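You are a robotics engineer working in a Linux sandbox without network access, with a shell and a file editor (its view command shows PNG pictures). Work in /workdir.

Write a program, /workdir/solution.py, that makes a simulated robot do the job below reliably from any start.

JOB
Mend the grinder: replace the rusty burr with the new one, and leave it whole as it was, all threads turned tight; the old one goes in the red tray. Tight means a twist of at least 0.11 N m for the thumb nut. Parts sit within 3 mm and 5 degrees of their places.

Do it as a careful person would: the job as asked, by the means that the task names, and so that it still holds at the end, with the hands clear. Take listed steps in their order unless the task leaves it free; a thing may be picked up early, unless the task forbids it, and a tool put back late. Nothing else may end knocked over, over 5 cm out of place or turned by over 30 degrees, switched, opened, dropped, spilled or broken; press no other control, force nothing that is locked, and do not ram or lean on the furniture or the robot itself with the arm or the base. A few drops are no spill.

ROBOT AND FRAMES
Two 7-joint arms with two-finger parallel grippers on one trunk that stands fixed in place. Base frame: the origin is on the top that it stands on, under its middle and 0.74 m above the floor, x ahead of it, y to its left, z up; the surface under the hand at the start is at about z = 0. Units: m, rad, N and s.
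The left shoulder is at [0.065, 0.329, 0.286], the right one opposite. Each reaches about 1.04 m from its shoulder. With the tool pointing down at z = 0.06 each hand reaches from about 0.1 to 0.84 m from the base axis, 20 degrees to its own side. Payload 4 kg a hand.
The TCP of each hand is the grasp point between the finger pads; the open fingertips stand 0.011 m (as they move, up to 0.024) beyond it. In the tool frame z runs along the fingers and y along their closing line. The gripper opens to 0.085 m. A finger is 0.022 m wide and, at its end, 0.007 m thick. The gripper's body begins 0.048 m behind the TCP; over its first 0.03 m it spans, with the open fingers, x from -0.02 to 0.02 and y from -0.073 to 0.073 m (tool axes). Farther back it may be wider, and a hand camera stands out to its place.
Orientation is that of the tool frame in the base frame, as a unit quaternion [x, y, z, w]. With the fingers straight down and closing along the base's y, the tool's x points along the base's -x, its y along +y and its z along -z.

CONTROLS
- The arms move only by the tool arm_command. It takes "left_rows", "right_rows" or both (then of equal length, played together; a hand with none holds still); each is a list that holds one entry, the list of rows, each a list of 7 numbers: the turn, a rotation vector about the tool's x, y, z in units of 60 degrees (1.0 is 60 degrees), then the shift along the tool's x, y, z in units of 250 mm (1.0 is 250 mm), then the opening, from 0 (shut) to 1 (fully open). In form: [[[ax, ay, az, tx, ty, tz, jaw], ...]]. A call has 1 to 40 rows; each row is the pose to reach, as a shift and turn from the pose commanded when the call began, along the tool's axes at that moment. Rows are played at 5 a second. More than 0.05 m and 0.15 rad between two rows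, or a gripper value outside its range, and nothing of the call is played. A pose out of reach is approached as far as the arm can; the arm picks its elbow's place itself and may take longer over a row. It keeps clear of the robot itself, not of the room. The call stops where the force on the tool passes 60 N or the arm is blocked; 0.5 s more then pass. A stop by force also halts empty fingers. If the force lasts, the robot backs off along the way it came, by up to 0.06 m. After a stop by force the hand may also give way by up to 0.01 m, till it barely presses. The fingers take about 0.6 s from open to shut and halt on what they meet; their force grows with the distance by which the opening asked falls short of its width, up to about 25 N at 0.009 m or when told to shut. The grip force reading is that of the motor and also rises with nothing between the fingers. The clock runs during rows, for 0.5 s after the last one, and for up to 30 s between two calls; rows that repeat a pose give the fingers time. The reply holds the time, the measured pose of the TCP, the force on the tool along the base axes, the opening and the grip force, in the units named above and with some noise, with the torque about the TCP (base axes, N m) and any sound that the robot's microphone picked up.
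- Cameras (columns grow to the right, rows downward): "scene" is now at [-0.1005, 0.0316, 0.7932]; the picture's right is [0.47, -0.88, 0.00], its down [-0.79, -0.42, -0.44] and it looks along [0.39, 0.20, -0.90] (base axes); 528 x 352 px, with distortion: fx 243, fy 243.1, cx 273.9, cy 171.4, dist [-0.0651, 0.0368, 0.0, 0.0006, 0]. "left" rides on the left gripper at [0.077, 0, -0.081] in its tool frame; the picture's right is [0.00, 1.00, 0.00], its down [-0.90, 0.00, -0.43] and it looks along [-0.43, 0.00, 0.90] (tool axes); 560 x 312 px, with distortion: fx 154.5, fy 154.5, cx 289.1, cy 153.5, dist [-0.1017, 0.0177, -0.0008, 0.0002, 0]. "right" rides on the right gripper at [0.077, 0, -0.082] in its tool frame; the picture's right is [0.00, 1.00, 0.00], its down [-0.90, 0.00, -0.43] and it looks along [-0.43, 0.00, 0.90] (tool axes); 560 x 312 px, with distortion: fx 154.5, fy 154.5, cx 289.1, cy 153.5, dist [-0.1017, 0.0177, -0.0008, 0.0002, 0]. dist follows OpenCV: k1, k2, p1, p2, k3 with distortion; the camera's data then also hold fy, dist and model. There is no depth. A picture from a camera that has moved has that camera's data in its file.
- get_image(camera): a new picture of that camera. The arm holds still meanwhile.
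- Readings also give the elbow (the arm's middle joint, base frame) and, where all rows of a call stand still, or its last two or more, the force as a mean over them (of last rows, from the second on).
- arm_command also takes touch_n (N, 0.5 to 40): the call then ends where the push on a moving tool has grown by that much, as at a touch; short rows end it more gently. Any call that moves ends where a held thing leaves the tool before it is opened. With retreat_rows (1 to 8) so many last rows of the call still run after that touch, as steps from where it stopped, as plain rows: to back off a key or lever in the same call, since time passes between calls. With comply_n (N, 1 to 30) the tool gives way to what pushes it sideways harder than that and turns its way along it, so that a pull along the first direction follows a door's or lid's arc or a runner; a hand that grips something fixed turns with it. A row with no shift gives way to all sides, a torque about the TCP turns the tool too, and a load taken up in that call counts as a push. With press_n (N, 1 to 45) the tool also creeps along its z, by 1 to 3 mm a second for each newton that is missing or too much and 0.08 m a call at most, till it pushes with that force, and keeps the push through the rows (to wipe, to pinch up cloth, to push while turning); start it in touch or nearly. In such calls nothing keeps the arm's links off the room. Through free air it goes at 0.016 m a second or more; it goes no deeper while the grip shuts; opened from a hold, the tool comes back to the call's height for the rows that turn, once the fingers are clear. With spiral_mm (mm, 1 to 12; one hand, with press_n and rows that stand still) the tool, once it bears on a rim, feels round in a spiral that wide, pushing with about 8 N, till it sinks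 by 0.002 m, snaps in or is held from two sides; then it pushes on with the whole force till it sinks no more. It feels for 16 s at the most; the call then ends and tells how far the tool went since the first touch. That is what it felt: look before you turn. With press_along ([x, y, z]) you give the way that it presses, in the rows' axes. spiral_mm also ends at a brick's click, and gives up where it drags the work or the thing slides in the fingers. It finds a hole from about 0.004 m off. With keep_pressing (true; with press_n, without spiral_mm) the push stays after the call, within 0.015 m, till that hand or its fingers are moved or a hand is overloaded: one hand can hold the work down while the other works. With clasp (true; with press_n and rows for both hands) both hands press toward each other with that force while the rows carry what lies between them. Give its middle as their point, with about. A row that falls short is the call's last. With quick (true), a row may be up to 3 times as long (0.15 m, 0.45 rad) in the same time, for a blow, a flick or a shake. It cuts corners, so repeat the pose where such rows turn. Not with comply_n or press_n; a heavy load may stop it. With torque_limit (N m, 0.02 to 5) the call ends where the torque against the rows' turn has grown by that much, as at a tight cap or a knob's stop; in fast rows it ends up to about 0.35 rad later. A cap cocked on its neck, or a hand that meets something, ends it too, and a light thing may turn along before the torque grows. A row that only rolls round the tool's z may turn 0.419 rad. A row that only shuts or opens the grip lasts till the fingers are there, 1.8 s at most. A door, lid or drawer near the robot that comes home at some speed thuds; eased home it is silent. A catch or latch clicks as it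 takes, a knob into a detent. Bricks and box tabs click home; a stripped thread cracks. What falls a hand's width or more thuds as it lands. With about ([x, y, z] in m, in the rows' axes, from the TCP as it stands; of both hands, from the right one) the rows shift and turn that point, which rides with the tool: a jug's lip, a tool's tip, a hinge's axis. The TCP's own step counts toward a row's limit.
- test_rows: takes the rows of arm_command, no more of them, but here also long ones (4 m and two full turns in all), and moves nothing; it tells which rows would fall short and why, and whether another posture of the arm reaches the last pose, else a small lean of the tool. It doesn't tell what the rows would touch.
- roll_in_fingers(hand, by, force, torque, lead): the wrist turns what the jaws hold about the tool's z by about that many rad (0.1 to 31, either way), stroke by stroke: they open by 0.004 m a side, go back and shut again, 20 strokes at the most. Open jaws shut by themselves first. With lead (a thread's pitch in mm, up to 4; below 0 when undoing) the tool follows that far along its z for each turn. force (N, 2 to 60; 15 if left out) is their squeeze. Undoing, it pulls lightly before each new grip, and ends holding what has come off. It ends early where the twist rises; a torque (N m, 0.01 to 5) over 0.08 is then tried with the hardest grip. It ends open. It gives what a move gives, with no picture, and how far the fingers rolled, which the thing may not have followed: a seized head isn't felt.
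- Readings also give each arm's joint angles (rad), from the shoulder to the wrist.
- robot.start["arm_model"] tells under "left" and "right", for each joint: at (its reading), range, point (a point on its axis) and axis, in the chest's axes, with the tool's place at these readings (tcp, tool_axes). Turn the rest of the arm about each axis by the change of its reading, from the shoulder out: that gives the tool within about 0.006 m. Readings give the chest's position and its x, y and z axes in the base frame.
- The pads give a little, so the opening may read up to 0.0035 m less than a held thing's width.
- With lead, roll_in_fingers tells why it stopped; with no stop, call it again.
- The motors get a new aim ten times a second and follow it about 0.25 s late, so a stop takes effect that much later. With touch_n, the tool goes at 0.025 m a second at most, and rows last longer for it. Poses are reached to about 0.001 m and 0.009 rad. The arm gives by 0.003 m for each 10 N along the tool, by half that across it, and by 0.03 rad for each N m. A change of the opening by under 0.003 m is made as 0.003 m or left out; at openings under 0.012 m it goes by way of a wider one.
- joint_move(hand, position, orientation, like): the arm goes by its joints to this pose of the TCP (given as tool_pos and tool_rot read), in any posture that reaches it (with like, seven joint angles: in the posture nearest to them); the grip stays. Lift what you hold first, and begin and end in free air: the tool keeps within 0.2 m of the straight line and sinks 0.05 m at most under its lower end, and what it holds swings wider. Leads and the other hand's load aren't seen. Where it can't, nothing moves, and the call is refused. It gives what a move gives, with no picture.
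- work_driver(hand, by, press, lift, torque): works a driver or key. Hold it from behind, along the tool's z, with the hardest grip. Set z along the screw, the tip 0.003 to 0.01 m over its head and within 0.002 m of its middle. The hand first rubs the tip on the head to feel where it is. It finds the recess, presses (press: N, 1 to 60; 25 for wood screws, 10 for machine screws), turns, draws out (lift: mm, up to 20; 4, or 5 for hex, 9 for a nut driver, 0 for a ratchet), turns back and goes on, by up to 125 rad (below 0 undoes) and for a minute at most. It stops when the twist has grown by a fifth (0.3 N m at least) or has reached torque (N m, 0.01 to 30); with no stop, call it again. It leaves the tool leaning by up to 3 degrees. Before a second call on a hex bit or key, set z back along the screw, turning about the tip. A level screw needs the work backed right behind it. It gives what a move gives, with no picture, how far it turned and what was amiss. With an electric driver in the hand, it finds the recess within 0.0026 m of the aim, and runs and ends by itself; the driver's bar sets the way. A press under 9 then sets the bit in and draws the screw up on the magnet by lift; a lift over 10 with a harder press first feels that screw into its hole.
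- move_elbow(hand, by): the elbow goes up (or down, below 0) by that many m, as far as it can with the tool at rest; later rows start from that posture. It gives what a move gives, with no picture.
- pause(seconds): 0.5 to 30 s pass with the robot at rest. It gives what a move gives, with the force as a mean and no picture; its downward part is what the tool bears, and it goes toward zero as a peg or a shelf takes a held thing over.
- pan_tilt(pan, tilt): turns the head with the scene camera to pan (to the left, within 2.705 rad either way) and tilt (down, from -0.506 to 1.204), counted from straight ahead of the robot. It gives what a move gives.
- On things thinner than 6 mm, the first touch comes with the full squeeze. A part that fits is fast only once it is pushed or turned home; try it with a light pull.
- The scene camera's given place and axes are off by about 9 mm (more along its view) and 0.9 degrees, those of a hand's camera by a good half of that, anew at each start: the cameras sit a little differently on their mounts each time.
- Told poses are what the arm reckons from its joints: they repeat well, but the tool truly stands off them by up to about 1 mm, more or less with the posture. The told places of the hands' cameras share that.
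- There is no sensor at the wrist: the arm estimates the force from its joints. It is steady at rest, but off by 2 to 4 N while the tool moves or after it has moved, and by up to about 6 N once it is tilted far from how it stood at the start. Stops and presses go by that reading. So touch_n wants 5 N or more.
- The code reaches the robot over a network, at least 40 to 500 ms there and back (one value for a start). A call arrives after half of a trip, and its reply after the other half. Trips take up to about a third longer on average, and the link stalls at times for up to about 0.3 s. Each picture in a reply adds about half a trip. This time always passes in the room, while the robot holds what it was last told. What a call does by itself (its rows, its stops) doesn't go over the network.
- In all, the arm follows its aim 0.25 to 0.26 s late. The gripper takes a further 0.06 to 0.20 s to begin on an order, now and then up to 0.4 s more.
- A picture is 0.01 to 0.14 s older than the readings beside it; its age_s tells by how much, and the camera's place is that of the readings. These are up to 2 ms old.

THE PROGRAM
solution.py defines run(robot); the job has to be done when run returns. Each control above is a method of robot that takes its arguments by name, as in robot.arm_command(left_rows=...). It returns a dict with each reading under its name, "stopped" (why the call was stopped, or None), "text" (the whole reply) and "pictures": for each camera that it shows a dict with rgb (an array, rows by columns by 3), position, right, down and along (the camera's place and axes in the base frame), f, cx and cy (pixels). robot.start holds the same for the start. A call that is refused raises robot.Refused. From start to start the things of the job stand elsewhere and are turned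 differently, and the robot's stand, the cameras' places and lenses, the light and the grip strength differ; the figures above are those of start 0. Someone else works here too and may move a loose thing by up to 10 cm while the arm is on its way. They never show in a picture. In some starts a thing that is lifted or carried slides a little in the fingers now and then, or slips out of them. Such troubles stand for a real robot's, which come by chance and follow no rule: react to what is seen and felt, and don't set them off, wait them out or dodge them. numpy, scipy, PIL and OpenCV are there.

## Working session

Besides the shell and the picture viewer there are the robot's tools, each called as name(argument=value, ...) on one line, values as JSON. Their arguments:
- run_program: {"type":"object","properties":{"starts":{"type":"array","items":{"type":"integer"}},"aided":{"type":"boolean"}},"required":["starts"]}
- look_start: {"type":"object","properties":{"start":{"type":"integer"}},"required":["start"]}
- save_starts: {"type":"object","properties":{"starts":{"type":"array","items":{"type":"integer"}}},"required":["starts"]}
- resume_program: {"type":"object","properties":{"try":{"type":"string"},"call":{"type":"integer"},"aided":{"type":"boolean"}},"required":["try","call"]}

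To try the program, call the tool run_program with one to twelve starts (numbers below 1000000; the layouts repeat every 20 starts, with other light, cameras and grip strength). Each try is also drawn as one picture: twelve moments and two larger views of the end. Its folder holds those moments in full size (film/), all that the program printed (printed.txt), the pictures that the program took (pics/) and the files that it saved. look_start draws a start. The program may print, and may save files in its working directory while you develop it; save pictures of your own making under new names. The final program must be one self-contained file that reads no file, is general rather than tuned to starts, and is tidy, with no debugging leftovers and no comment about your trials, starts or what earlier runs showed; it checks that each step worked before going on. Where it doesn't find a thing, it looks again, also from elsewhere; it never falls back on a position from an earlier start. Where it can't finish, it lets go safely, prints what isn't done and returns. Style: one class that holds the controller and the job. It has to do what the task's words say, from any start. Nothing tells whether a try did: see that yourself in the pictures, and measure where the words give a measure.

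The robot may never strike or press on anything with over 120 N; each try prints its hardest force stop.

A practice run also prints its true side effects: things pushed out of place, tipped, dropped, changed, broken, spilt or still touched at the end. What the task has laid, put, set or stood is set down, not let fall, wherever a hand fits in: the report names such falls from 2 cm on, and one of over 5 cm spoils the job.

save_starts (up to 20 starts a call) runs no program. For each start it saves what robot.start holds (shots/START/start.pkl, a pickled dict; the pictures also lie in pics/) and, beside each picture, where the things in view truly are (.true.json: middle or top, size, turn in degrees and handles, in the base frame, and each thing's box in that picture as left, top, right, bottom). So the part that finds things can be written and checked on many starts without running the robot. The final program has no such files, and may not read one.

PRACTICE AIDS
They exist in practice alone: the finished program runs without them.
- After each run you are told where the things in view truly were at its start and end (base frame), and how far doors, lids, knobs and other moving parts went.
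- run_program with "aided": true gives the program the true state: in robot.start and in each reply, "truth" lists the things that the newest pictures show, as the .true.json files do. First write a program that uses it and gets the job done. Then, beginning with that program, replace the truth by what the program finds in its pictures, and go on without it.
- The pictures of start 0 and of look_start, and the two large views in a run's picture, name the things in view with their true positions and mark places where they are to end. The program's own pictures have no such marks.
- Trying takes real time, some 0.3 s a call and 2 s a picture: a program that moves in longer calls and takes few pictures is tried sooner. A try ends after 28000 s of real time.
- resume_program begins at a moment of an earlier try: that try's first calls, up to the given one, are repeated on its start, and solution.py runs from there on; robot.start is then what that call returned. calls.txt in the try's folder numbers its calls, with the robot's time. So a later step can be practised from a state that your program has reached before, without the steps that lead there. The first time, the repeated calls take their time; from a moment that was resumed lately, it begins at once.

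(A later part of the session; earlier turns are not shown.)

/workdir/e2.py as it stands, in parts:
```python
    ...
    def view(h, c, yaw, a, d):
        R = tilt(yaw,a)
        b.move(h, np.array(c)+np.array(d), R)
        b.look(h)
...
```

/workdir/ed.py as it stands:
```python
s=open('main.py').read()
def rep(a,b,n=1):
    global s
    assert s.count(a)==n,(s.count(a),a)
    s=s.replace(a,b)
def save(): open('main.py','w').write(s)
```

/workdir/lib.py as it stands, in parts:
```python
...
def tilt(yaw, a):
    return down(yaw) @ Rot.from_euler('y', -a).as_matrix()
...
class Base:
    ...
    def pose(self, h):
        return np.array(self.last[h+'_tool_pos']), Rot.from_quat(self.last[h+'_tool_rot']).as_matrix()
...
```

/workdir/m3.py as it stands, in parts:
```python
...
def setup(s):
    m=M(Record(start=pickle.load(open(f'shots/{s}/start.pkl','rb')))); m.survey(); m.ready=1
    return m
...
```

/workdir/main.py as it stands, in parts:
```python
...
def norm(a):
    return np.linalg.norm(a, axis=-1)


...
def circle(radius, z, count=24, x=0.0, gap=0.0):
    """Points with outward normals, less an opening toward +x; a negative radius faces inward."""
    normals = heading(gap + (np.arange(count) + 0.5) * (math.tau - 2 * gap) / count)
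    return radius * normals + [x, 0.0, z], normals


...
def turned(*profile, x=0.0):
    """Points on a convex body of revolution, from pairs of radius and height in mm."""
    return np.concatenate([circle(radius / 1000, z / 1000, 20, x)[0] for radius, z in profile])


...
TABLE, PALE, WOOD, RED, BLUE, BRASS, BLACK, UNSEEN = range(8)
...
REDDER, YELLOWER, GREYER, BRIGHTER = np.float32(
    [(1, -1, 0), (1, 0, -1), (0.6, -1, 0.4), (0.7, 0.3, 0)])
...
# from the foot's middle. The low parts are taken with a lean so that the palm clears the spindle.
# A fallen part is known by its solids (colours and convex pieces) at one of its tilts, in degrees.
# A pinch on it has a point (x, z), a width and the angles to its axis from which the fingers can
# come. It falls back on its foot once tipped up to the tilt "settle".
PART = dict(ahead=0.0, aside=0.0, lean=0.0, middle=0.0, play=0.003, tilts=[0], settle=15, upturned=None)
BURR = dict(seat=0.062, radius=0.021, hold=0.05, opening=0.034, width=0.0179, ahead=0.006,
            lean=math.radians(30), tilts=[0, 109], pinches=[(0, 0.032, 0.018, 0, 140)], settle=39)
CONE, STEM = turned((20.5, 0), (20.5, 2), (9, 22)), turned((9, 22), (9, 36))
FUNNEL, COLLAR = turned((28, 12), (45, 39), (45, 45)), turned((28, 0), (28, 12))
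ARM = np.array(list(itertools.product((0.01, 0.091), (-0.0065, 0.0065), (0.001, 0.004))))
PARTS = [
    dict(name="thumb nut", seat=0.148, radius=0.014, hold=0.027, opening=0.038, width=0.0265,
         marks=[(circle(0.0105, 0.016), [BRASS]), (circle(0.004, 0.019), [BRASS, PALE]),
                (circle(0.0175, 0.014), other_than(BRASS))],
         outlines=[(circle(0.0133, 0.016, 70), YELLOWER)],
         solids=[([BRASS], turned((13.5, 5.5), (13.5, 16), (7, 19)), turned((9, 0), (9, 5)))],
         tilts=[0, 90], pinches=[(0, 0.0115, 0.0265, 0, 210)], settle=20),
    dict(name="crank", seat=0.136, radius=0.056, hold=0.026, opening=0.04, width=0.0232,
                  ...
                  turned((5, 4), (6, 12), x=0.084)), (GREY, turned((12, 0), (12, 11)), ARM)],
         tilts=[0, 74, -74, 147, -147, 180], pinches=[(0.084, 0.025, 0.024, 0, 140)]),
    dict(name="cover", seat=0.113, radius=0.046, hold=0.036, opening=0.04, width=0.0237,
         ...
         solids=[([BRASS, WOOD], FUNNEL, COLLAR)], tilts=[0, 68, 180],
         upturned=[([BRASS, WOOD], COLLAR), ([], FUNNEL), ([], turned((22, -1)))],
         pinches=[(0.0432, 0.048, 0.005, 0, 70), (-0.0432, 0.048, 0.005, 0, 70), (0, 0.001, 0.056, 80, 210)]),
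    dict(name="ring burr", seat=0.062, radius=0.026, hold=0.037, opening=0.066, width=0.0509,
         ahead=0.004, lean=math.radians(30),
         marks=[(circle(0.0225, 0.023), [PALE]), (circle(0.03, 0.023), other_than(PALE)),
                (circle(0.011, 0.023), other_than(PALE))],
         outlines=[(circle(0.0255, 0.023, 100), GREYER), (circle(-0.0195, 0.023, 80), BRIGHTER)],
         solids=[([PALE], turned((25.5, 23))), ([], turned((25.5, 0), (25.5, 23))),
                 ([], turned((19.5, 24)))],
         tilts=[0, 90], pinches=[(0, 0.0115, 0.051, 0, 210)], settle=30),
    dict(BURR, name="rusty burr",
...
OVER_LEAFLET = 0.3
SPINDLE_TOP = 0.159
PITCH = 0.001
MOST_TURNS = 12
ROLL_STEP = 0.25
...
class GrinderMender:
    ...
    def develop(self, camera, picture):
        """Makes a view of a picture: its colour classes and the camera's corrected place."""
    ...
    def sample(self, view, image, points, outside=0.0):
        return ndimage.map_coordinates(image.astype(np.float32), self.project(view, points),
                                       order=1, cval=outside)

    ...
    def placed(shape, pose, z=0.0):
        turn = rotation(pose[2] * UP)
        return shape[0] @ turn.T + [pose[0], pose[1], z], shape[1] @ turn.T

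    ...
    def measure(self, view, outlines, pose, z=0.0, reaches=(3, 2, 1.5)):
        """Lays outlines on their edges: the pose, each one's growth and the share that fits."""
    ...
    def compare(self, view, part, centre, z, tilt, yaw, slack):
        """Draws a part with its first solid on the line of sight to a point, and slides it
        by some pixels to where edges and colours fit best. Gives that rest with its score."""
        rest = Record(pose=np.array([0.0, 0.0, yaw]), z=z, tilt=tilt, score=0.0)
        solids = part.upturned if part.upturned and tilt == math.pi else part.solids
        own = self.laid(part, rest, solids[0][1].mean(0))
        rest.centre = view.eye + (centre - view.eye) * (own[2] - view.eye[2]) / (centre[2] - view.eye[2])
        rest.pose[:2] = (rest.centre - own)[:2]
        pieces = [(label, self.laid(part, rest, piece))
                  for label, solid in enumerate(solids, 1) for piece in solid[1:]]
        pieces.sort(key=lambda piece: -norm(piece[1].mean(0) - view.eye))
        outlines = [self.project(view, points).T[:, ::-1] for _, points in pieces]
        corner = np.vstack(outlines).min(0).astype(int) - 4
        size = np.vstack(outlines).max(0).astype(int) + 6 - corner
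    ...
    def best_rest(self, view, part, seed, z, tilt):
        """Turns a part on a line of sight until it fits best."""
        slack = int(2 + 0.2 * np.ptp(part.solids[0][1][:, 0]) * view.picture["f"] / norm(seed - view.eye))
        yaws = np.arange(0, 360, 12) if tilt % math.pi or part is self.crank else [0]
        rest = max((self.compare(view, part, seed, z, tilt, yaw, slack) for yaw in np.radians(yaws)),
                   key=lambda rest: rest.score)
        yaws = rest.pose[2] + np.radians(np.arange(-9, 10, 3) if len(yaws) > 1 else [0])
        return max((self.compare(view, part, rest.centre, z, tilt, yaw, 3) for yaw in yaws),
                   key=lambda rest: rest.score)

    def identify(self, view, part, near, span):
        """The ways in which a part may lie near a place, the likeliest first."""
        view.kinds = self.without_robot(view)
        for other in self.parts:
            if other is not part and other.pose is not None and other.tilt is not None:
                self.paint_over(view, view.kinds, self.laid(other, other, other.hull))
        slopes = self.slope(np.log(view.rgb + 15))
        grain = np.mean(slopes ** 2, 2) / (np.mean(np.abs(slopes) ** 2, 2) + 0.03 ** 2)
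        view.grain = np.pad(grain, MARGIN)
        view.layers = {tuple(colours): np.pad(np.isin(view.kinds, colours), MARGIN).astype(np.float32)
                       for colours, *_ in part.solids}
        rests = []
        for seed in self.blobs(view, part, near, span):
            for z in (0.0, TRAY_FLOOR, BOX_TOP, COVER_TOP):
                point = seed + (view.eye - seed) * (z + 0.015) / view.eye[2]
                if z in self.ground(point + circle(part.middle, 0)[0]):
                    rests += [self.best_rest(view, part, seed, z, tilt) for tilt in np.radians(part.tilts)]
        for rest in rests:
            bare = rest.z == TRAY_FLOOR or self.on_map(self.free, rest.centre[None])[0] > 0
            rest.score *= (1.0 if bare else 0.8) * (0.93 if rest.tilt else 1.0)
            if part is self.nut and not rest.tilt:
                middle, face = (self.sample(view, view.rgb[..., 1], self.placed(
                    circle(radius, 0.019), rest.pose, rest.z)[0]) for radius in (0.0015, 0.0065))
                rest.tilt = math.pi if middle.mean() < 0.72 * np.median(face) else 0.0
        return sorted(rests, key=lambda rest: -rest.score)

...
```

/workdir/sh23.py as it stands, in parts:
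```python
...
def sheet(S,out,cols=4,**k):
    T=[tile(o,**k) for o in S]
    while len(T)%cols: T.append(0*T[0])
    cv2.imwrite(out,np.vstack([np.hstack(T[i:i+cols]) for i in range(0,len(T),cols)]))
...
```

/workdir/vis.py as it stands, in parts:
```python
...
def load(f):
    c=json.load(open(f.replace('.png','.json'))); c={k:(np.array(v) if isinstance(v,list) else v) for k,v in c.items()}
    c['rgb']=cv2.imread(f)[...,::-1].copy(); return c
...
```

```bash
cd /workdir && cat mk23.py m3.py ov.py sh23.py; grep -h "IDENT ring" runs/02[2-4]_*/log.txt | grep -v "TRUE None" | grep -v -E "\], [0-9], " | cut -c1-250 | head -40
```

```text
import re,glob,pickle,ast,sys,numpy as np
out=[]
for d in sorted(glob.glob('runs/02[2-9]_start*')):
    pics=[f for f in sorted(glob.glob(d+'/pics/*.png'),key=lambda f:int(f.split('/')[-1].split('_')[0])) if not f.split('/')[-1].startswith('000')]
    mount=None;mill=None;look=None
    arr=lambda s:np.array([float(x) for x in s.split()])
    for l in open(d+'/log.txt'):
        if ' mount [' in l: mount=arr(l.split('[')[1].split(']')[0])
        elif ' MILL [' in l: mill=arr(l.split('[')[1].split(']')[0])
        elif re.search(r' look \d+ ',l):
            m=re.search(r' look (\d+) (\w+) here \[(.*?)\]',l); look=(int(m[1]),m[2],arr(m[3]))
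        elif ' IDENT ' in l and 'TRUE (' in l:
            name=re.search(r'IDENT (.*?) near',l)[1]; near=arr(l.split('[')[1].split(']')[0]); t=ast.literal_eval(l.split('TRUE ')[1])
            out.append(dict(run=d,f=pics[look[0]-1],cam=look[1],here=look[2],name=name,near=near,close=len(near)==3,centre=np.array(t[0]),tilt=t[1],yaw=t[2],mount=mount,mill=mill,t=float(l.split()[0]),line=l))
pickle.dump(out,open('id23.pkl','wb')); print(len(out))
from main import *
import pickle,sys,time,functools,re
from vis import load
from multiprocessing import Pool
cv2.setNumThreads(1)
class M(GrinderMender):
    def without_robot(self,view):
        if getattr(self,'ready',0):
            k=view.kinds.copy()
            if view.camera!='scene': k[int(view.picture['cy'])+15:]=UNSEEN
            return k
        return super().without_robot(view)
@functools.cache
def setup(s):
    m=M(Record(start=pickle.load(open(f'shots/{s}/start.pkl','rb')))); m.survey(); m.ready=1
    return m
ORDER=["thumb nut","crank","cover","hopper","ring burr","rusty burr","new burr"]
def job(o):
    m=setup(int(o['run'].split('start')[1])); m.mill=o['mill']
    if o['cam']!='scene': m.mounts[o['cam']]=o['mount']
    for p in m.parts: p.pose=None; p.tilt=0.0
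    view=m.develop(o['cam'],load(o['f'])); part=[p for p in m.parts if p.name==o['name']][0]; c=o['centre']
    if ORDER.index(o['name'])>=2: m.cover.pose=np.array([9.,9,0]); m.cover.tilt=None
    t0=time.process_time()
    R=m.identify(view,part,o['near'],0.06+part.radius if o['close'] else 0.3); dt=time.process_time()-t0
    out=[]
    for r in R:
        err=1000*norm(m.laid(part,r,np.array([part.middle,0,np.ptp(part.hull[:,2])/2]))[:2]-c[:2])
        out.append((float(r.score),round(math.degrees(r.tilt)),r.z,float(err),r.centre,r.pose))
    return dict(o,rests=out,dt=dt)
def show(o):
    good=[r for r in o['rests'] if r[3]<30]; bad=[r for r in o['rests'] if r[3]>=30]
    return '%-22s %6.1f %-10s %s d%3.0f t%3d | '%(o['f'][5:].replace('/pics','').replace('start','')[:-4],o['t'],o['name'],'near' if o['close'] else 'far ',100*norm(o['near'][:2]-o['centre'][:2]),o['tilt'])+' '.join('%.2f t%d e%.0f;'%(r[0],r[1],r[3]) for r in good[:3])+(' | false %.2f t%d'%bad[0][:2] if bad else '')+' %.1fs'%o['dt']
if __name__=='__main__':
    D=pickle.load(open('id23.pkl','rb')); S=[o for o in D if eval(sys.argv[1])]
    with Pool(2) as p: res=p.map(job,S,1)
    if len(sys.argv)>2: pickle.dump(res,open(sys.argv[2],'wb'))
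    else:
        for o in res: print(show(o))
import pickle,sys,m3
from main import *
from vis import load
D=pickle.load(open('id23.pkl','rb'))
def pick(run,t): return [o for o in D if o['run'].endswith(run) and abs(o['t']-t)<0.06][0]
def overlay(o,w=60,sc=4,k=0):
    r=m3.job(o); m=m3.setup(int(o['run'].split('start')[1])); part=[p for p in m.parts if p.name==o['name']][0]
    view=m.develop(o['cam'],load(o['f'])); row,col=np.round(m.project(view,o['centre'][None])[:,0])
    im=cv2.getRectSubPix(cv2.imread(o['f']),(2*w+1,2*w+1),(col,row)); im=(255*(im/255.)**0.7).astype(np.uint8); im=cv2.resize(im,None,fx=sc,fy=sc,interpolation=cv2.INTER_CUBIC)
    good=[x for x in r['rests'] if x[3]<30]
    if good:
        g=good[k]; rest=Record(pose=g[5],z=g[2],tilt=math.radians(g[1]))
        for solid in (m.solids(part,rest.tilt) if hasattr(m,'solids') else part.solids):
            for piece in solid[1:]:
                px=m.project(view,m.laid(part,rest,piece)).T[:,::-1]
                cv2.polylines(im,[cv2.convexHull(np.int32((px-[col-w,row-w]+0.5)*sc))],True,(255,255,0),1)
    print(m3.show(r)); return im
if __name__=='__main__':
    T=[overlay(pick(a.split(':')[0],float(a.split(':')[1]))) for a in sys.argv[1:]]
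    while len(T)%3: T.append(0*T[0])
    cv2.imwrite('s.png',np.vstack([np.hstack(T[i:i+3]) for i in range(0,len(T),3)]))
import pickle,sys,numpy as np,cv2
from vis import load,make_view,project
D=pickle.load(open('id23.pkl','rb'))
def tile(o,w=70,sc=3):
    p=load(o['f']); v=make_view(p,o['mount'] if o['cam']!='scene' else np.zeros(6)); u,r=project(v,o['centre'])
    im=cv2.getRectSubPix(cv2.imread(o['f']),(2*w,2*w),(float(u),float(r)))
    im=(255*(im/255.)**0.8).astype(np.uint8); im=cv2.resize(im,None,fx=sc,fy=sc,interpolation=cv2.INTER_CUBIC)
    cv2.putText(im,'%s %s t%s'%(o['f'][5:].replace('/pics','').replace('start','')[:-4],o['name'][:6],o['tilt']),(3,12),0,0.42,(0,255,255),1); return im
def sheet(S,out,cols=4,**k):
    T=[tile(o,**k) for o in S]
    while len(T)%cols: T.append(0*T[0])
    cv2.imwrite(out,np.vstack([np.hstack(T[i:i+cols]) for i in range(0,len(T),cols)]))
if __name__=='__main__':
    pick=lambda run,t:[o for o in D if o['run'].endswith(run) and abs(o['t']-t)<0.06][0]
    sheet([pick('023_start3',611.6),pick('023_start5',433.1),pick('023_start5',406.2),pick('023_start10',279.4),pick('023_start10',361.0),pick('023_start7',257.6),pick('023_start1',443.0),pick('023_start1',438.8)],'s.png',w=60)
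 675.4   IDENT ring burr near [ 0.308 -0.221] 0.32 [ 0.488 -0.266  3.089] z0.000 t90 ; 0.32 [ 0.125 -0.114  2.199] z0.062 t90 ; 0.30 [ 0.086 -0.084  2.251] z0.000 t90 TRUE ([0.294, -0.185, 0.012], 180, -151.0, [0.0, 0.023])
 679.1   IDENT ring burr near [ 0.481 -0.121] 0.67 [ 0.297 -0.186  0.   ] z0.000 t0 ; 0.47 [ 0.546 -0.005  4.555] z0.000 t90 ; 0.36 [ 0.273 -0.2    2.094] z0.000 t90 TRUE ([0.294, -0.185, 0.012], 180, -151.0, [0.0, 0.023])
 684.1   IDENT ring burr near [ 0.297 -0.186  0.023] 0.50 [ 0.297 -0.186  0.   ] z0.000 t0 ; 0.05 [ 0.294 -0.174  1.204] z0.000 t90 TRUE ([0.294, -0.185, 0.012], 180, -151.0, [0.0, 0.023])
 492.6   IDENT ring burr near [0.057 0.179] 0.50 [0.108 0.119 2.513] z0.000 t90 ; 0.40 [0.002 0.025 2.461] z0.000 t90 ; 0.31 [-0.107  0.136  1.623] z0.000 t90 TRUE ([0.112, 0.131, 0.026], 90, -48.0, [-0.009, 0.06])
 495.7   IDENT ring burr near [0.23  0.279] 0.54 [0.217 0.36  1.204] z0.000 t90 ; 0.44 [0.105 0.12  2.251] z0.000 t90 ; 0.33 [0.1   0.123 0.   ] z0.000 t0 TRUE ([0.112, 0.131, 0.026], 90, -48.0, [-0.009, 0.06])
 499.1   IDENT ring burr near [0.238 0.352 0.025]  TRUE ([0.112, 0.131, 0.026], 90, -48.0, [-0.009, 0.06])
 502.2   IDENT ring burr near [0.057 0.379] 0.42 [0.252 0.342 4.294] z0.004 t90 ; 0.29 [0.278 0.569 0.   ] z0.000 t0 ; 0.28 [-0.099  0.26   1.466] z0.000 t90 TRUE ([0.112, 0.131, 0.026], 90, -48.0, [-0.009, 0.06])
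 504.8   IDENT ring burr near [-0.116  0.279] 0.37 [-0.327 -0.032  2.566] z0.000 t90 ; 0.35 [-0.321 -0.018  0.   ] z0.000 t0 ; 0.29 [-0.126  0.22   0.105] z0.000 t90 TRUE ([0.112, 0.131, 0.026], 90, -48.0, [-0.009, 0.06])
 509.6   IDENT ring burr near [-0.116  0.079] 0.50 [-0.017  0.013  3.299] z0.000 t90 ; 0.35 [-0.298 -0.094  2.723] z0.000 t90 ; 0.32 [-0.291 -0.082  0.   ] z0.000 t0 TRUE ([0.112, 0.131, 0.026], 90, -48.0, [-0.009, 0.06])
 513.9   IDENT ring burr near [ 0.057 -0.021] 0.39 [-0.193  0.021  1.885] z0.000 t90 ; 0.38 [-0.018  0.045  2.094] z0.000 t90 ; 0.37 [-0.093  0.049  0.314] z0.000 t90 TRUE ([0.112, 0.131, 0.026], 90, -48.0, [-0.009, 0.06])
 517.6   IDENT ring burr near [0.23  0.079] 0.53 [0.108 0.118 2.409] z0.000 t90 ; 0.34 [-0.002  0.013  3.037] z0.000 t90 ; 0.33 [-0.013 -0.054  3.089] z0.000 t90 TRUE ([0.112, 0.131, 0.026], 90, -48.0, [-0.009, 0.06])
 521.3   IDENT ring burr near [0.123 0.135 0.025] 0.26 [0.108 0.128 0.   ] z0.000 t0 ; 0.07 [0.125 0.135 5.445] z0.000 t90 TRUE ([0.112, 0.131, 0.026], 90, -48.0, [-0.009, 0.06])
 521.3   IDENT ring burr near [0.057 0.179] 0.51 [0.175 0.202 0.419] z0.000 t90 ; 0.42 [-0.162 -0.074  3.613] z0.000 t90 ; 0.41 [0.017 0.003 3.875] z0.000 t90 TRUE ([0.112, 0.131, 0.026], 90, -48.0, [-0.009, 0.06])
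 527.4   IDENT ring burr near [0.185 0.181 0.025] 0.36 [0.097 0.148 0.838] z0.000 t90 ; 0.33 [0.104 0.121 0.   ] z0.000 t0 TRUE ([0.112, 0.131, 0.026], 90, -48.0, [-0.009, 0.06])
 537.6   IDENT ring burr near [-0.02   0.036  0.025] 0.48 [-0.033  0.06   0.367] z0.000 t90 ; 0.42 [-0.089 -0.011  3.037] z0.000 t90 ; 0.17 [-0.104  0.121  0.   ] z0.000 t0 TRUE ([0.112, 0.131, 0.026], 90, -48.0, [-0.009, 0.06])
 550.5   IDENT ring burr near [-0.033  0.06 ] 0.47 [0.12  0.141 5.445] z0.000 t90 ; 0.42 [-0.012  0.011  2.985] z0.000 t90 ; 0.40 [-0.249 -0.088  2.461] z0.000 t90 TRUE ([0.112, 0.131, 0.026], 90, -48.0, [-0.009, 0.06])
 553.5   IDENT ring burr near [0.14 0.16] 0.57 [0.099 0.12  2.304] z0.000 t90 ; 0.34 [ 0.318 -0.11   5.027] z0.000 t90 ; 0.29 [ 0.422 -0.009  2.775] z0.000 t90 TRUE ([0.112, 0.131, 0.026], 90, -48.0, [-0.009, 0.06])
 558.6   IDENT ring burr near [0.116 0.136 0.025] 0.29 [0.106 0.128 0.   ] z0.000 t0 ; 0.07 [0.101 0.122 2.304] z0.000 t90 TRUE ([0.112, 0.131, 0.026], 90, -48.0, [-0.009, 0.06])
 566.5   IDENT ring burr near [-0.033  0.26 ] 0.49 [0.115 0.115 2.461] z0.000 t90 ; 0.45 [-0.121  0.138  1.518] z0.000 t90 ; 0.32 [-0.127  0.293  0.   ] z0.000 t90 TRUE ([0.112, 0.131, 0.026], 90, -48.0, [-0.009, 0.06])
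 570.8   IDENT ring burr near [-0.206  0.16 ] 0.36 [-0.21   0.205  0.209] z0.000 t90 ; 0.35 [-0.361 -0.047  2.775] z0.000 t90 ; 0.32 [-0.355 -0.032  0.   ] z0.000 t0 TRUE ([0.112, 0.131, 0.026], 90, -48.0, [-0.009, 0.06])
 581.2   IDENT ring burr near [-0.206 -0.04 ] 0.36 [-0.371 -0.226  2.775] z0.000 t90 ; 0.33 [-0.125 -0.042  0.   ] z0.000 t90 ; 0.30 [-0.143  0.06   1.1  ] z0.000 t90 TRUE ([0.112, 0.131, 0.026], 90, -48.0, [-0.009, 0.06])
 585.5   IDENT ring burr near [-0.033 -0.14 ] 0.46 [-0.082  0.005  0.052] z0.000 t90 ; 0.38 [-0.243 -0.213  3.403] z0.000 t90 ; 0.36 [0.038 0.007 0.   ] z0.000 t0 TRUE ([0.112, 0.131, 0.026], 90, -48.0, [-0.009, 0.06])
 588.8   IDENT ring burr near [ 0.14 -0.04] 0.43 [-0.125 -0.017  2.827] z0.000 t90 ; 0.41 [0.116 0.144 5.393] z0.000 t90 ; 0.37 [ 0.33  -0.062  3.403] z0.000 t90 TRUE ([0.112, 0.131, 0.026], 90, -48.0, [-0.009, 0.06])
 588.8   IDENT ring burr near [-0.033  0.06 ] 0.43 [0.116 0.136 3.718] z0.000 t90 ; 0.42 [0.021 0.001 3.822] z0.000 t90 ; 0.38 [-0.129 -0.137  3.822] z0.000 t90 TRUE ([0.112, 0.131, 0.026], 90, -48.0, [-0.009, 0.06])
 594.2   IDENT ring burr near [-0.081 -0.018  0.025] 0.42 [-0.132 -0.005  3.456] z0.000 t90 ; 0.40 [0.005 0.014 2.827] z0.000 t90 ; 0.37 [-0.135 -0.092  3.613] z0.000 t90 TRUE ([0.112, 0.131, 0.026], 90, -48.0, [-0.009, 0.06])
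 596.4   IDENT ring burr near [-0.098  0.137  0.025] 0.30 [-0.113  0.119  1.571] z0.000 t90 ; 0.25 [-0.119  0.215  0.   ] z0.000 t0 ; 0.23 [-0.128  0.237  0.052] z0.000 t90 TRUE ([0.112, 0.131, 0.026], 90, -48.0, [-0.009, 0.06])
 602.1   IDENT ring burr near [-0.118  0.005  0.025] 0.36 [-0.064  0.033  1.518] z0.000 t90 ; 0.32 [-0.077  0.086 -0.157] z0.000 t90 ; 0.32 [-0.051  0.03   0.   ] z0.000 t0 TRUE ([0.112, 0.131, 0.026], 90, -48.0, [-0.009, 0.06])
 607.5   IDENT ring burr near [0.007 0.019 0.025] 0.26 [ 0.016 -0.004  0.   ] z0.000 t0 ; 0.21 [-0.006  0.032  0.471] z0.000 t90 TRUE ([0.112, 0.131, 0.026], 90, -48.0, [-0.009, 0.06])
 617.2   IDENT ring burr near [-0.235 -0.07   0.025] 0.23 [-0.234 -0.083  2.723] z0.000 t90 ; 0.12 [-0.25 -0.07  0.  ] z0.000 t0 TRUE ([0.112, 0.131, 0.026], 90, -48.0, [-0.009, 0.06])
 620.3   IDENT ring burr near [-0.144 -0.119  0.025] 0.29 [-0.128 -0.093  0.209] z0.000 t90 ; 0.22 [-0.122 -0.104  0.   ] z0.000 t0 TRUE ([0.112, 0.131, 0.026], 90, -48.0, [-0.009, 0.06])
 622.6   IDENT ring burr near [-0.249 -0.191  0.025] 0.21 [-0.249 -0.075  0.105] z0.000 t90 ; 0.17 [-0.255 -0.105  0.   ] z0.000 t0 TRUE ([0.112, 0.131, 0.026], 90, -48.0, [-0.009, 0.06])
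 629.5   IDENT ring burr near [ 0.324 -0.04   0.025] 0.30 [0.289 0.    5.603] z0.062 t90 ; 0.00 [ 0.272 -0.029  0.   ] z0.062 t0 TRUE ([0.112, 0.131, 0.026], 90, -48.0, [-0.009, 0.06])
 635.6   IDENT ring burr near [-0.205  0.183  0.025] 0.33 [-0.206  0.201  0.   ] z0.000 t90 ; 0.31 [-0.221  0.214  0.052] z0.000 t90 ; 0.20 [-0.218  0.199  0.   ] z0.000 t0 TRUE ([0.112, 0.131, 0.026], 90, -48.0, [-0.009, 0.06])
 639.6   IDENT ring burr near [0.038 0.007 0.023] 0.38 [-0.005  0.017  2.88 ] z0.000 t90 ; 0.34 [ 0.003 -0.021  0.   ] z0.000 t0 ; 0.28 [-0.002 -0.037  1.728] z0.000 t90 TRUE ([0.112, 0.131, 0.026], 90, -48.0, [-0.009, 0.06])
 645.4   IDENT ring burr near [-0.164 -0.011  0.025] 0.33 [-0.13  -0.035  0.   ] z0.000 t90 ; 0.30 [-0.149  0.064  1.1  ] z0.000 t90 ; 0.29 [-0.126 -0.037  0.   ] z0.000 t0 TRUE ([0.112, 0.131, 0.026], 90, -48.0, [-0.009, 0.06])
```

```bash
cd /workdir && python3 mk23.py && cat > sh24.py <<'E'
from sh23 import *
pick=lambda run,t,k=0:[o for o in D if o['run'].endswith(run) and abs(o['t']-t)<0.06][k]
up=[o for o in D if o['name']=='ring burr' and o['tilt']==0 and o['close'] and np.linalg.norm(o['near'][:2]-o['centre'][:2])<0.03][:3]
sheet([pick('024_start11',675.4),pick('024_start11',679.1),pick('024_start11',684.1),up[0],pick('024_start13',492.6),pick('024_start13',517.6),pick('024_start13',521.3),pick('024_start13',558.6),pick('024_start13',553.5),pick('024_start13',527.4),up[1],up[2]],'s.png',w=45,sc=4)
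E
python3 sh24.py
```

```text
847
```

View /workdir/s.png

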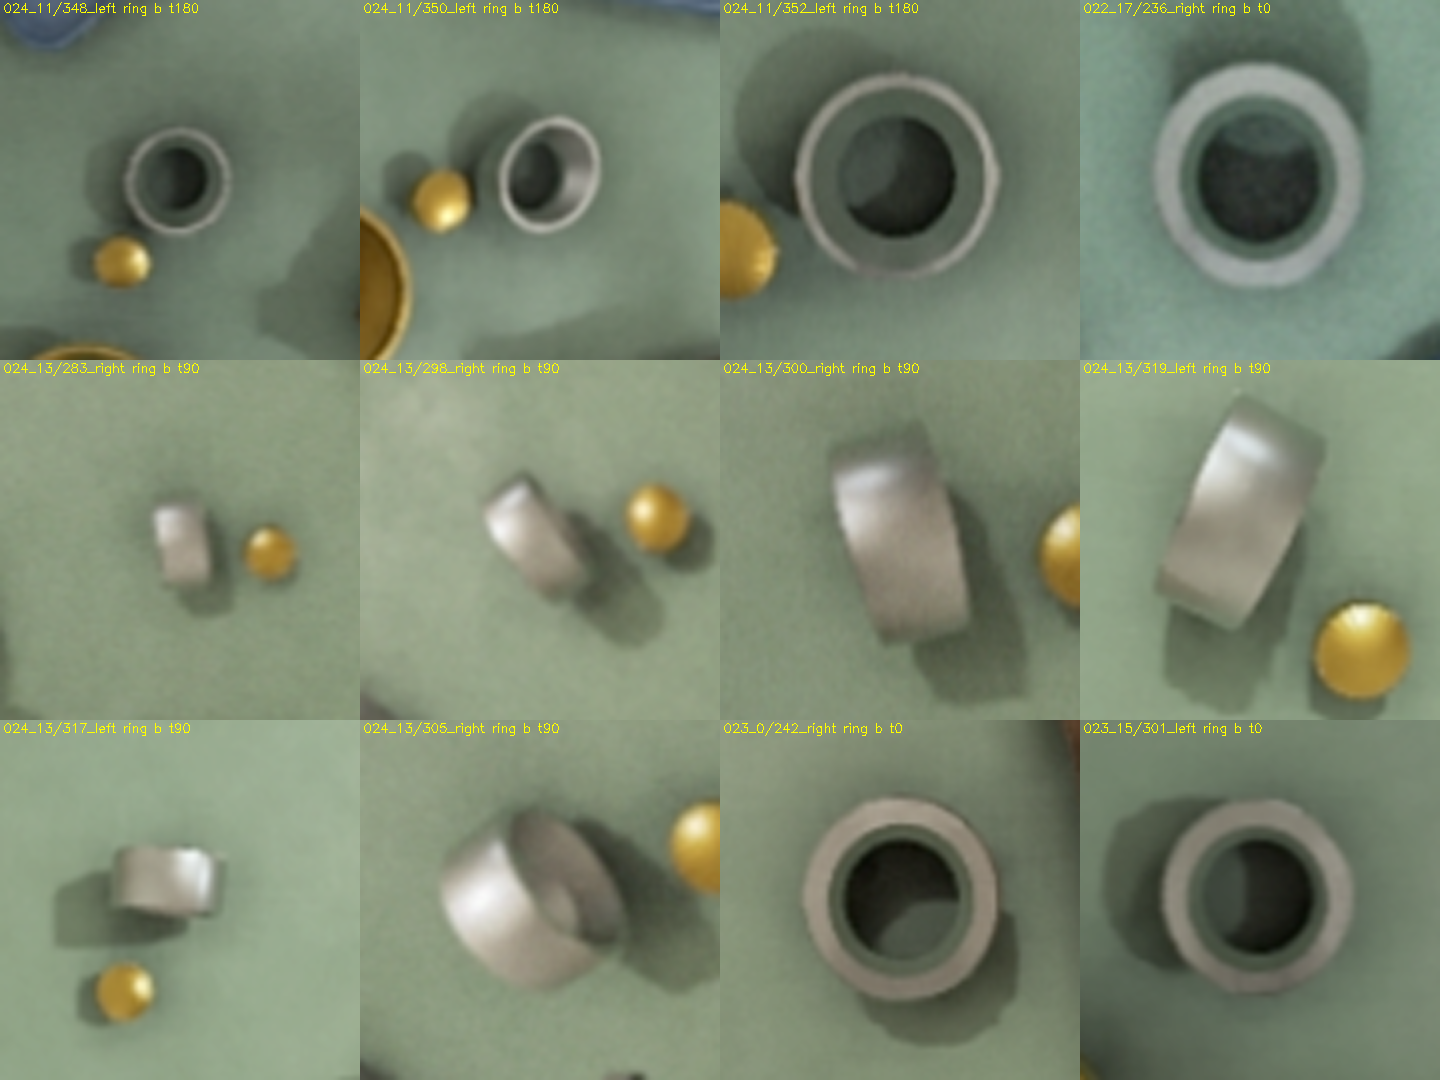

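```bash
cd /workdir && cp main.py main_v5.py && cat > e30.py <<'E'
from ed import *
rep('''# A fallen part is known by its solids (colours and convex pieces) at one of its tilts, in degrees.
# A pinch on it has a point (x, z), a width and the angles to its axis from which the fingers can
# come. It falls back on its foot once tipped up to the tilt "settle".
PART = dict(ahead=0.0, aside=0.0, lean=0.0, middle=0.0, play=0.003, tilts=[0], settle=15, upturned=None)
BURR = dict(seat=0.062, radius=0.021, hold=0.05, opening=0.034, width=0.0179, ahead=0.006,
            lean=math.radians(30), tilts=[0, 109], pinches=[(0, 0.032, 0.018, 0, 140)], settle=39)
''','''# A fallen part rests at one of its tilts, in degrees, and is known by its solids (colours and
# convex pieces), or by its looks at that tilt. Its face (two radii and a height) is dark at the
# first radius when it stands on its head. It falls back on its foot from the tilt "settle".
# A pinch has a point (x, z), a width and the angles to the part's axis from which the fingers can
# come. A cross grip, for one tilt, has a point and a width; the crank's only pushes it over.
PART = dict(ahead=0.0, aside=0.0, lean=0.0, middle=0.0, play=0.003, pinch_play=0.009,
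            tilts=[0], looks={}, face=None, settle=15, cross={})
BURR = dict(seat=0.062, radius=0.021, hold=0.05, opening=0.034, width=0.0179, ahead=0.006,
            lean=math.radians(30), tilts=[0, 109], settle=39, pinches=[(0, 0.032, 0.018, 0, 140)],
            cross={109: [((0, 0, 0.018), 0.036)]})
''')
rep('''FUNNEL, COLLAR = turned((28, 12), (45, 39), (45, 45)), turned((28, 0), (28, 12))
''','''FUNNEL, COLLAR = turned((28, 12), (45, 39), (45, 45)), turned((28, 0), (28, 12))
SLEEVE = turned((25.5, 0), (25.5, 23))
''')
rep('''opening=0.038, width=0.0265,
         marks''','''opening=0.038, width=0.0265,
         play=0.002, pinch_play=0.002,
         marks''')
rep('''         tilts=[0, 90], pinches=[(0, 0.0115, 0.0265, 0, 210)], settle=20),''',
'''         tilts=[0, 90], face=(0.0015, 0.0065, 0.019), settle=20,
         pinches=[(0, 0.0115, 0.0265, 0, 210)], cross={90: [((0, 0, 0.0095), 0.019)]}),''')
rep('''pinches=[(0.084, 0.025, 0.024, 0, 140)]),''','''pinches=[(0.084, 0.025, 0.024, 0, 125)],
         cross={180: [((0.084, 0.022, 0.003), 0.06), ((0.084, -0.022, 0.003), 0.06)]}),''')
rep('''         upturned=[([BRASS, WOOD], COLLAR), ([], FUNNEL), ([], turned((22, -1)))],''',
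'''         looks={180: [([BRASS, WOOD], COLLAR), ([], FUNNEL), ([], turned((22, -1)))]},''')
rep('''         ahead=0.004, lean=math.radians(30),
''','''         ahead=0.004, lean=math.radians(30), play=0.002, pinch_play=0.002,
''')
rep('''         solids=[([PALE], turned((25.5, 23))), ([], turned((25.5, 0), (25.5, 23))),
                 ([], turned((19.5, 24)))],
         tilts=[0, 90], pinches=[(0, 0.0115, 0.051, 0, 210)], settle=30),''',
'''         solids=[([PALE], turned((25.5, 23))), ([], SLEEVE), ([], turned((19.5, 24)))],
         looks={90: [([PALE], SLEEVE)],
                180: [([PALE], turned((25.5, 0))), ([], SLEEVE), ([], turned((22.5, -1)))]},
         tilts=[0, 90, 180], face=(0.021, 0.0243, 0.023), settle=30,
         pinches=[(0, 0.0115, 0.0505, 0, 210)], cross={90: [((0, 0, 0.0115), 0.023)]}),''')
rep('''SPINDLE_TOP = 0.159
''','''SPINDLE_TOP = 0.159
SPINDLE_GAP = 0.012    # fingers that shut further than this over the grinder have only its spindle
''')
rep('''        solids = part.upturned if part.upturned and tilt == math.pi else part.solids
''','''        solids = part.looks.get(round(math.degrees(tilt)), part.solids)
''')
rep('''        """Turns a part on a line of sight until it fits best."""''','''        """Turns a part on a line of sight until it fits best. Its last heading settles a tie."""''')
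rep('''for yaw in np.radians(yaws)),
                   key=lambda rest: rest.score)''','''for yaw in np.radians(yaws)),
                   key=lambda rest: rest.score + 0.002 * math.cos(rest.pose[2] - part.pose[2]))''')
rep('''            if part is self.nut and not rest.tilt:
                middle, face = (self.sample(view, view.rgb[..., 1], self.placed(
                    circle(radius, 0.019), rest.pose, rest.z)[0]) for radius in (0.0015, 0.0065))
                rest.tilt = math.pi if middle.mean() < 0.72 * np.median(face) else 0.0
''','''            if part.face and rest.tilt in (0.0, math.pi):
                inner, outer = (np.median(self.sample(view, view.rgb[..., 1], self.placed(
                    circle(radius, part.face[2]), rest.pose, rest.z)[0])) for radius in part.face[:2])
                rest.tilt = math.pi if inner < 0.75 * outer else 0.0
                rest.ratio = inner / outer
''')
save()
s=open('m3.py').read()
s=s.replace("    t0=time.process_time()","    part.pose=np.r_[c[:2],0.0]\n    t0=time.process_time()").replace("r.centre,r.pose))","r.centre,r.pose,getattr(r,'ratio',0)))").replace("'%.2f t%d e%.0f;'%(r[0],r[1],r[3])","'%.2f t%d e%.0f r%.2f;'%(r[0],r[1],r[3],r[6])")
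open('m3.py','w').write(s)
E
python3 e30.py && time python3 m3.py "o['name']=='ring burr' and norm(o['near'][:2]-o['centre'][:2])<(0.06 if o['close'] else 0.22)"
```

```text
022_17/234_right        465.4 ring burr  far  d  7 t  0 | 0.71 t0 e1 r1.04; 0.62 t0 e3 r1.11; 0.34 t90 e3 r0.00; | false 0.39 t90 1.7s
022_17/236_right        473.8 ring burr  near d  0 t  0 | 0.86 t0 e0 r1.08; 0.58 t0 e2 r1.16; 0.23 t90 e8 r0.00; 0.6s
023_0/240_right         492.7 ring burr  far  d 11 t  0 | 0.89 t0 e1 r1.14; 0.73 t0 e1 r1.11; 0.40 t90 e7 r0.00; | false 0.44 t90 0.9s
023_0/242_right         500.0 ring burr  near d  0 t  0 | 0.88 t0 e1 r1.18; 0.60 t0 e2 r1.18; 0.23 t90 e9 r0.00; 0.3s
023_15/299_left         590.2 ring burr  far  d  7 t  0 |  | false 0.44 t90 1.1s
023_15/301_left         595.9 ring burr  near d  0 t  0 | 0.86 t0 e1 r1.06; 0.57 t0 e2 r1.25; 0.23 t90 e7 r0.00; 0.5s
023_15/313_left         616.3 ring burr  far  d  0 t  0 | 0.82 t0 e1 r1.10; 0.63 t0 e1 r1.11; 0.32 t90 e9 r0.00; | false 0.59 t90 0.8s
023_15/315_left         623.1 ring burr  near d  0 t  0 | 0.87 t0 e1 r1.14; 0.57 t0 e2 r1.16; 0.21 t90 e4 r0.00; 0.2s
023_2/308_right         804.0 ring burr  far  d  8 t  0 | 0.79 t0 e1 r1.05; 0.62 t0 e2 r1.03; 0.39 t90 e5 r0.00; | false 0.48 t90 1.5s
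023_2/310_right         810.6 ring burr  near d  0 t  0 | 0.87 t0 e1 r1.20; 0.58 t0 e1 r1.33; 0.23 t90 e2 r0.00; 0.6s
023_3/251_right         480.8 ring burr  far  d 11 t  0 | 0.82 t0 e1 r1.12; 0.68 t0 e2 r1.20; 0.40 t90 e8 r0.00; | false 0.46 t90 1.0s
023_3/253_right         487.1 ring burr  near d  0 t  0 | 0.83 t0 e1 r1.12; 0.58 t0 e2 r1.09; 0.26 t90 e11 r0.00; 0.4s
023_6/354_left          729.3 ring burr  far  d  9 t  0 | 0.81 t0 e1 r1.09; 0.65 t0 e3 r1.03; 0.38 t90 e7 r0.00; | false 0.19 t90 1.0s
023_6/356_left          736.6 ring burr  near d  0 t  0 | 0.85 t0 e0 r1.10; 0.54 t0 e2 r1.07; 0.24 t90 e9 r0.00; 0.3s
023_7/318_left         1070.4 ring burr  far  d  7 t  0 | 0.84 t0 e3 r1.06; 0.71 t0 e2 r1.10; 0.36 t90 e8 r0.00; | false 0.32 t90 1.0s
023_7/320_left         1077.4 ring burr  near d  0 t  0 | 0.88 t0 e2 r1.12; 0.57 t0 e2 r1.07; 0.26 t90 e8 r0.00; 0.3s
024_10/317_left         627.5 ring burr  far  d  5 t  0 | 0.83 t0 e2 r1.11; 0.67 t0 e2 r1.13; 0.34 t90 e8 r0.00; | false 0.40 t90 1.5s
024_10/319_left         630.6 ring burr  near d  0 t  0 | 0.87 t0 e1 r1.06; 0.56 t0 e2 r1.15; 0.21 t90 e9 r0.00; | false 0.00 t0 0.6s
024_11/348_left         675.4 ring burr  far  d  4 t180 |  | false 0.48 t90 1.0s
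024_11/350_left         679.1 ring burr  far  d 20 t180 | 0.66 t180 e4 r0.73; 0.52 t0 e1 r0.86; 0.43 t90 e6 r0.00; | false 0.46 t90 0.9s
024_11/352_left         684.1 ring burr  near d  0 t180 | 0.59 t0 e3 r0.82; 0.50 t0 e3 r0.81; 0.18 t90 e9 r0.00; 0.3s
024_13/283_right        492.6 ring burr  far  d  7 t 90 | 0.57 t90 e1 r0.00; 0.31 t0 e10 r1.06; 0.30 t0 e11 r1.05; | false 0.36 t90 1.0s
024_13/286_right        495.7 ring burr  far  d 19 t 90 | 0.50 t90 e2 r0.00; 0.33 t0 e16 r1.04; 0.29 t0 e2 r1.08; | false 0.38 t90 1.2s
024_13/296_right        513.9 ring burr  far  d 16 t 90 | 0.44 t90 e4 r0.00; 0.33 t0 e14 r0.93; 0.33 t0 e16 r0.94; | false 0.45 t90 1.5s
024_13/298_right        517.6 ring burr  far  d 13 t 90 | 0.58 t90 e2 r0.00; 0.31 t0 e10 r1.08; 0.28 t0 e11 r1.01; | false 0.50 t90 1.7s
024_13/300_right        521.3 ring burr  near d  1 t 90 | 0.65 t90 e0 r0.00; 0.26 t0 e5 r1.05; 0.22 t0 e10 r1.07; 0.5s
024_13/303_scene        521.3 ring burr  far  d  7 t 90 | 0.50 t90 e21 r0.00; 0.29 t0 e20 r0.96; 0.25 t0 e15 r0.99; | false 0.58 t90 1.1s
024_13/314_left         550.5 ring burr  far  d 16 t 90 | 0.63 t90 e7 r0.00; 0.31 t0 e15 r1.01; 0.27 t0 e16 r1.07; | false 0.46 t90 1.1s
024_13/317_left         553.5 ring burr  far  d  4 t 90 | 0.61 t90 e9 r0.00; 0.27 t0 e17 r1.12; 0.24 t0 e18 r1.04; | false 0.46 t90 1.3s
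024_13/319_left         558.6 ring burr  near d  1 t 90 | 0.68 t90 e8 r0.00; 0.29 t0 e13 r1.14; 0.24 t0 e16 r1.05; 0.6s
024_13/323_left         566.5 ring burr  far  d 19 t 90 | 0.53 t90 e4 r0.00; 0.28 t0 e11 r1.03; 0.27 t0 e6 r1.09; | false 0.35 t90 1.0s
024_13/335_left         588.8 ring burr  far  d 17 t 90 | 0.50 t90 e5 r0.00; 0.29 t0 e8 r0.98; 0.27 t0 e7 r0.98; | false 0.50 t90 1.5s
024_13/337_scene        588.8 ring burr  far  d 16 t 90 | 0.48 t90 e14 r0.00; 0.26 t0 e21 r0.97; 0.25 t0 e21 r0.97; | false 0.47 t90 1.4s
024_3/256_right         447.7 ring burr  far  d  7 t  0 | 0.79 t0 e1 r1.16; 0.59 t0 e2 r1.17; 0.33 t90 e6 r0.00; | false 0.46 t90 1.3s
024_3/259_right         451.3 ring burr  near d  0 t  0 | 0.88 t0 e0 r1.14; 0.60 t0 e1 r1.13; 0.24 t90 e10 r0.00; 0.6s
024_4/298_right         527.6 ring burr  far  d 10 t  0 | 0.82 t0 e2 r1.04; 0.63 t0 e2 r1.01; 0.44 t90 e3 r0.00; | false 0.43 t90 1.0s
024_4/300_right         530.8 ring burr  near d  0 t  0 | 0.79 t0 e1 r1.11; 0.53 t0 e1 r1.11; 0.21 t90 e2 r0.00; 0.5s
024_5/326_left          572.4 ring burr  far  d  9 t  0 | 0.93 t0 e1 r1.17; 0.80 t0 e1 r1.16; 0.41 t90 e9 r0.00; | false 0.34 t90 0.8s
024_5/328_left          575.4 ring burr  near d  0 t  0 | 0.87 t0 e1 r1.16; 0.64 t0 e2 r1.23; 0.24 t90 e12 r0.00; 0.2s
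024_7/288_left          510.4 ring burr  far  d  5 t  0 | 0.87 t0 e2 r1.05; 0.72 t0 e4 r1.02; 0.49 t90 e7 r0.00; | false 0.38 t90 1.4s
024_7/290_left          514.0 ring burr  near d  0 t  0 | 0.86 t0 e1 r1.14; 0.55 t0 e3 r1.05; 0.21 t90 e9 r0.00; 0.6s
024_8/353_left          767.4 ring burr  far  d 12 t  0 | 0.87 t0 e1 r1.08; 0.71 t0 e3 r1.15; 0.40 t90 e9 r0.00; | false 0.37 t90 1.2s
024_8/355_left          771.4 ring burr  near d  0 t  0 | 0.89 t0 e1 r1.03; 0.59 t0 e2 r1.03; 0.24 t90 e15 r0.00; 0.6s
real	0m58.619s
user	1m11.965s
sys	0m42.494s
```

```bash
cd /workdir && cat > prof.py <<'E'
from ov import *
for run,t in [('024_start11',684.1),('024_start11',679.1),('023_start15',595.9),('023_start0',500.0),('022_start17',473.8)]:
    o=pick(run,t); r=m3.job(o); m=m3.setup(int(o['run'].split('start')[1])); view=m.develop(o['cam'],load(o['f']))
    g=[x for x in r['rests'] if x[3]<30][0]
    fine=m.measure(view,[(circle(0.0255, 0.023, 100), GREYER)],g[5])
    print(run,t,g[5],o['centre'],fine)
    for pose in (g[5],fine[0]):
        print([int(np.median(m.sample(view,view.rgb[...,1],m.placed(circle(k/1000,0.023),pose)[0]))) for k in range(14,29)])
E
python3 prof.py; python3 ov.py 024_start11:684.1 024_start11:679.1 024_start13:521.3
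```

```text
024_start11 684.1 [ 0.2966682 -0.1856128  0.       ] [ 0.294 -0.185  0.012] (array([ 2.94698311e-01, -1.85229299e-01, -7.93430567e-16]), array([-0.0003126]), np.float64(0.9))
[44, 63, 69, 71, 73, 72, 75, 79, 87, 96, 103, 90, 85, 80, 82]
[48, 61, 70, 73, 73, 73, 72, 73, 94, 119, 120, 98, 82, 81, 83]
024_start11 679.1 [ 0.29743134 -0.18615965  0.        ] [ 0.294 -0.185  0.012] (array([ 2.96361141e-01, -1.85758372e-01, -2.42650058e-16]), array([-8.08892137e-05]), np.float64(1.0))
[55, 59, 59, 61, 68, 73, 84, 108, 130, 135, 150, 129, 107, 97, 98]
[59, 60, 61, 62, 63, 66, 80, 100, 126, 148, 152, 130, 111, 98, 97]
023_start15 595.9 [ 0.15741204 -0.17842535  0.        ] [ 0.157 -0.178  0.012] (array([ 1.57298817e-01, -1.78623339e-01,  1.12920956e-15]), array([-0.00031425]), np.float64(0.83))
[37, 53, 60, 60, 67, 85, 104, 108, 109, 109, 105, 88, 78, 82, 86]
[33, 51, 59, 60, 68, 88, 106, 108, 109, 109, 104, 85, 78, 82, 86]
023_start0 500.0 [0.16063912 0.18103605 0.        ] [0.16  0.181 0.012] (array([ 1.60565112e-01,  1.81293468e-01, -1.53488185e-17]), array([-0.000362]), np.float64(0.8))
[21, 46, 66, 70, 71, 94, 113, 113, 114, 115, 105, 86, 87, 95, 96]
[21, 45, 67, 69, 74, 98, 113, 113, 115, 114, 102, 88, 90, 95, 97]
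022_start17 473.8 [0.63386901 0.02168437 0.        ] [0.634 0.022 0.012] (array([ 6.33676488e-01,  2.20689251e-02, -1.05183220e-15]), array([-0.00023547]), np.float64(0.49))
[41, 65, 80, 81, 92, 121, 143, 146, 145, 145, 138, 119, 108, 110, 113]
[38, 64, 80, 81, 90, 119, 140, 146, 145, 145, 138, 115, 108, 109, 113]
024_11/352_left         684.1 ring burr  near d  0 t180 | 0.59 t0 e3 r0.82; 0.50 t0 e3 r0.81; 0.18 t90 e9 r0.00; 0.2s
024_11/350_left         679.1 ring burr  far  d 20 t180 | 0.66 t180 e4 r0.73; 0.52 t0 e1 r0.86; 0.43 t90 e6 r0.00; | false 0.46 t90 0.6s
024_13/300_right        521.3 ring burr  near d  1 t 90 | 0.65 t90 e0 r0.00; 0.26 t0 e5 r1.05; 0.22 t0 e10 r1.07; 0.2s
```

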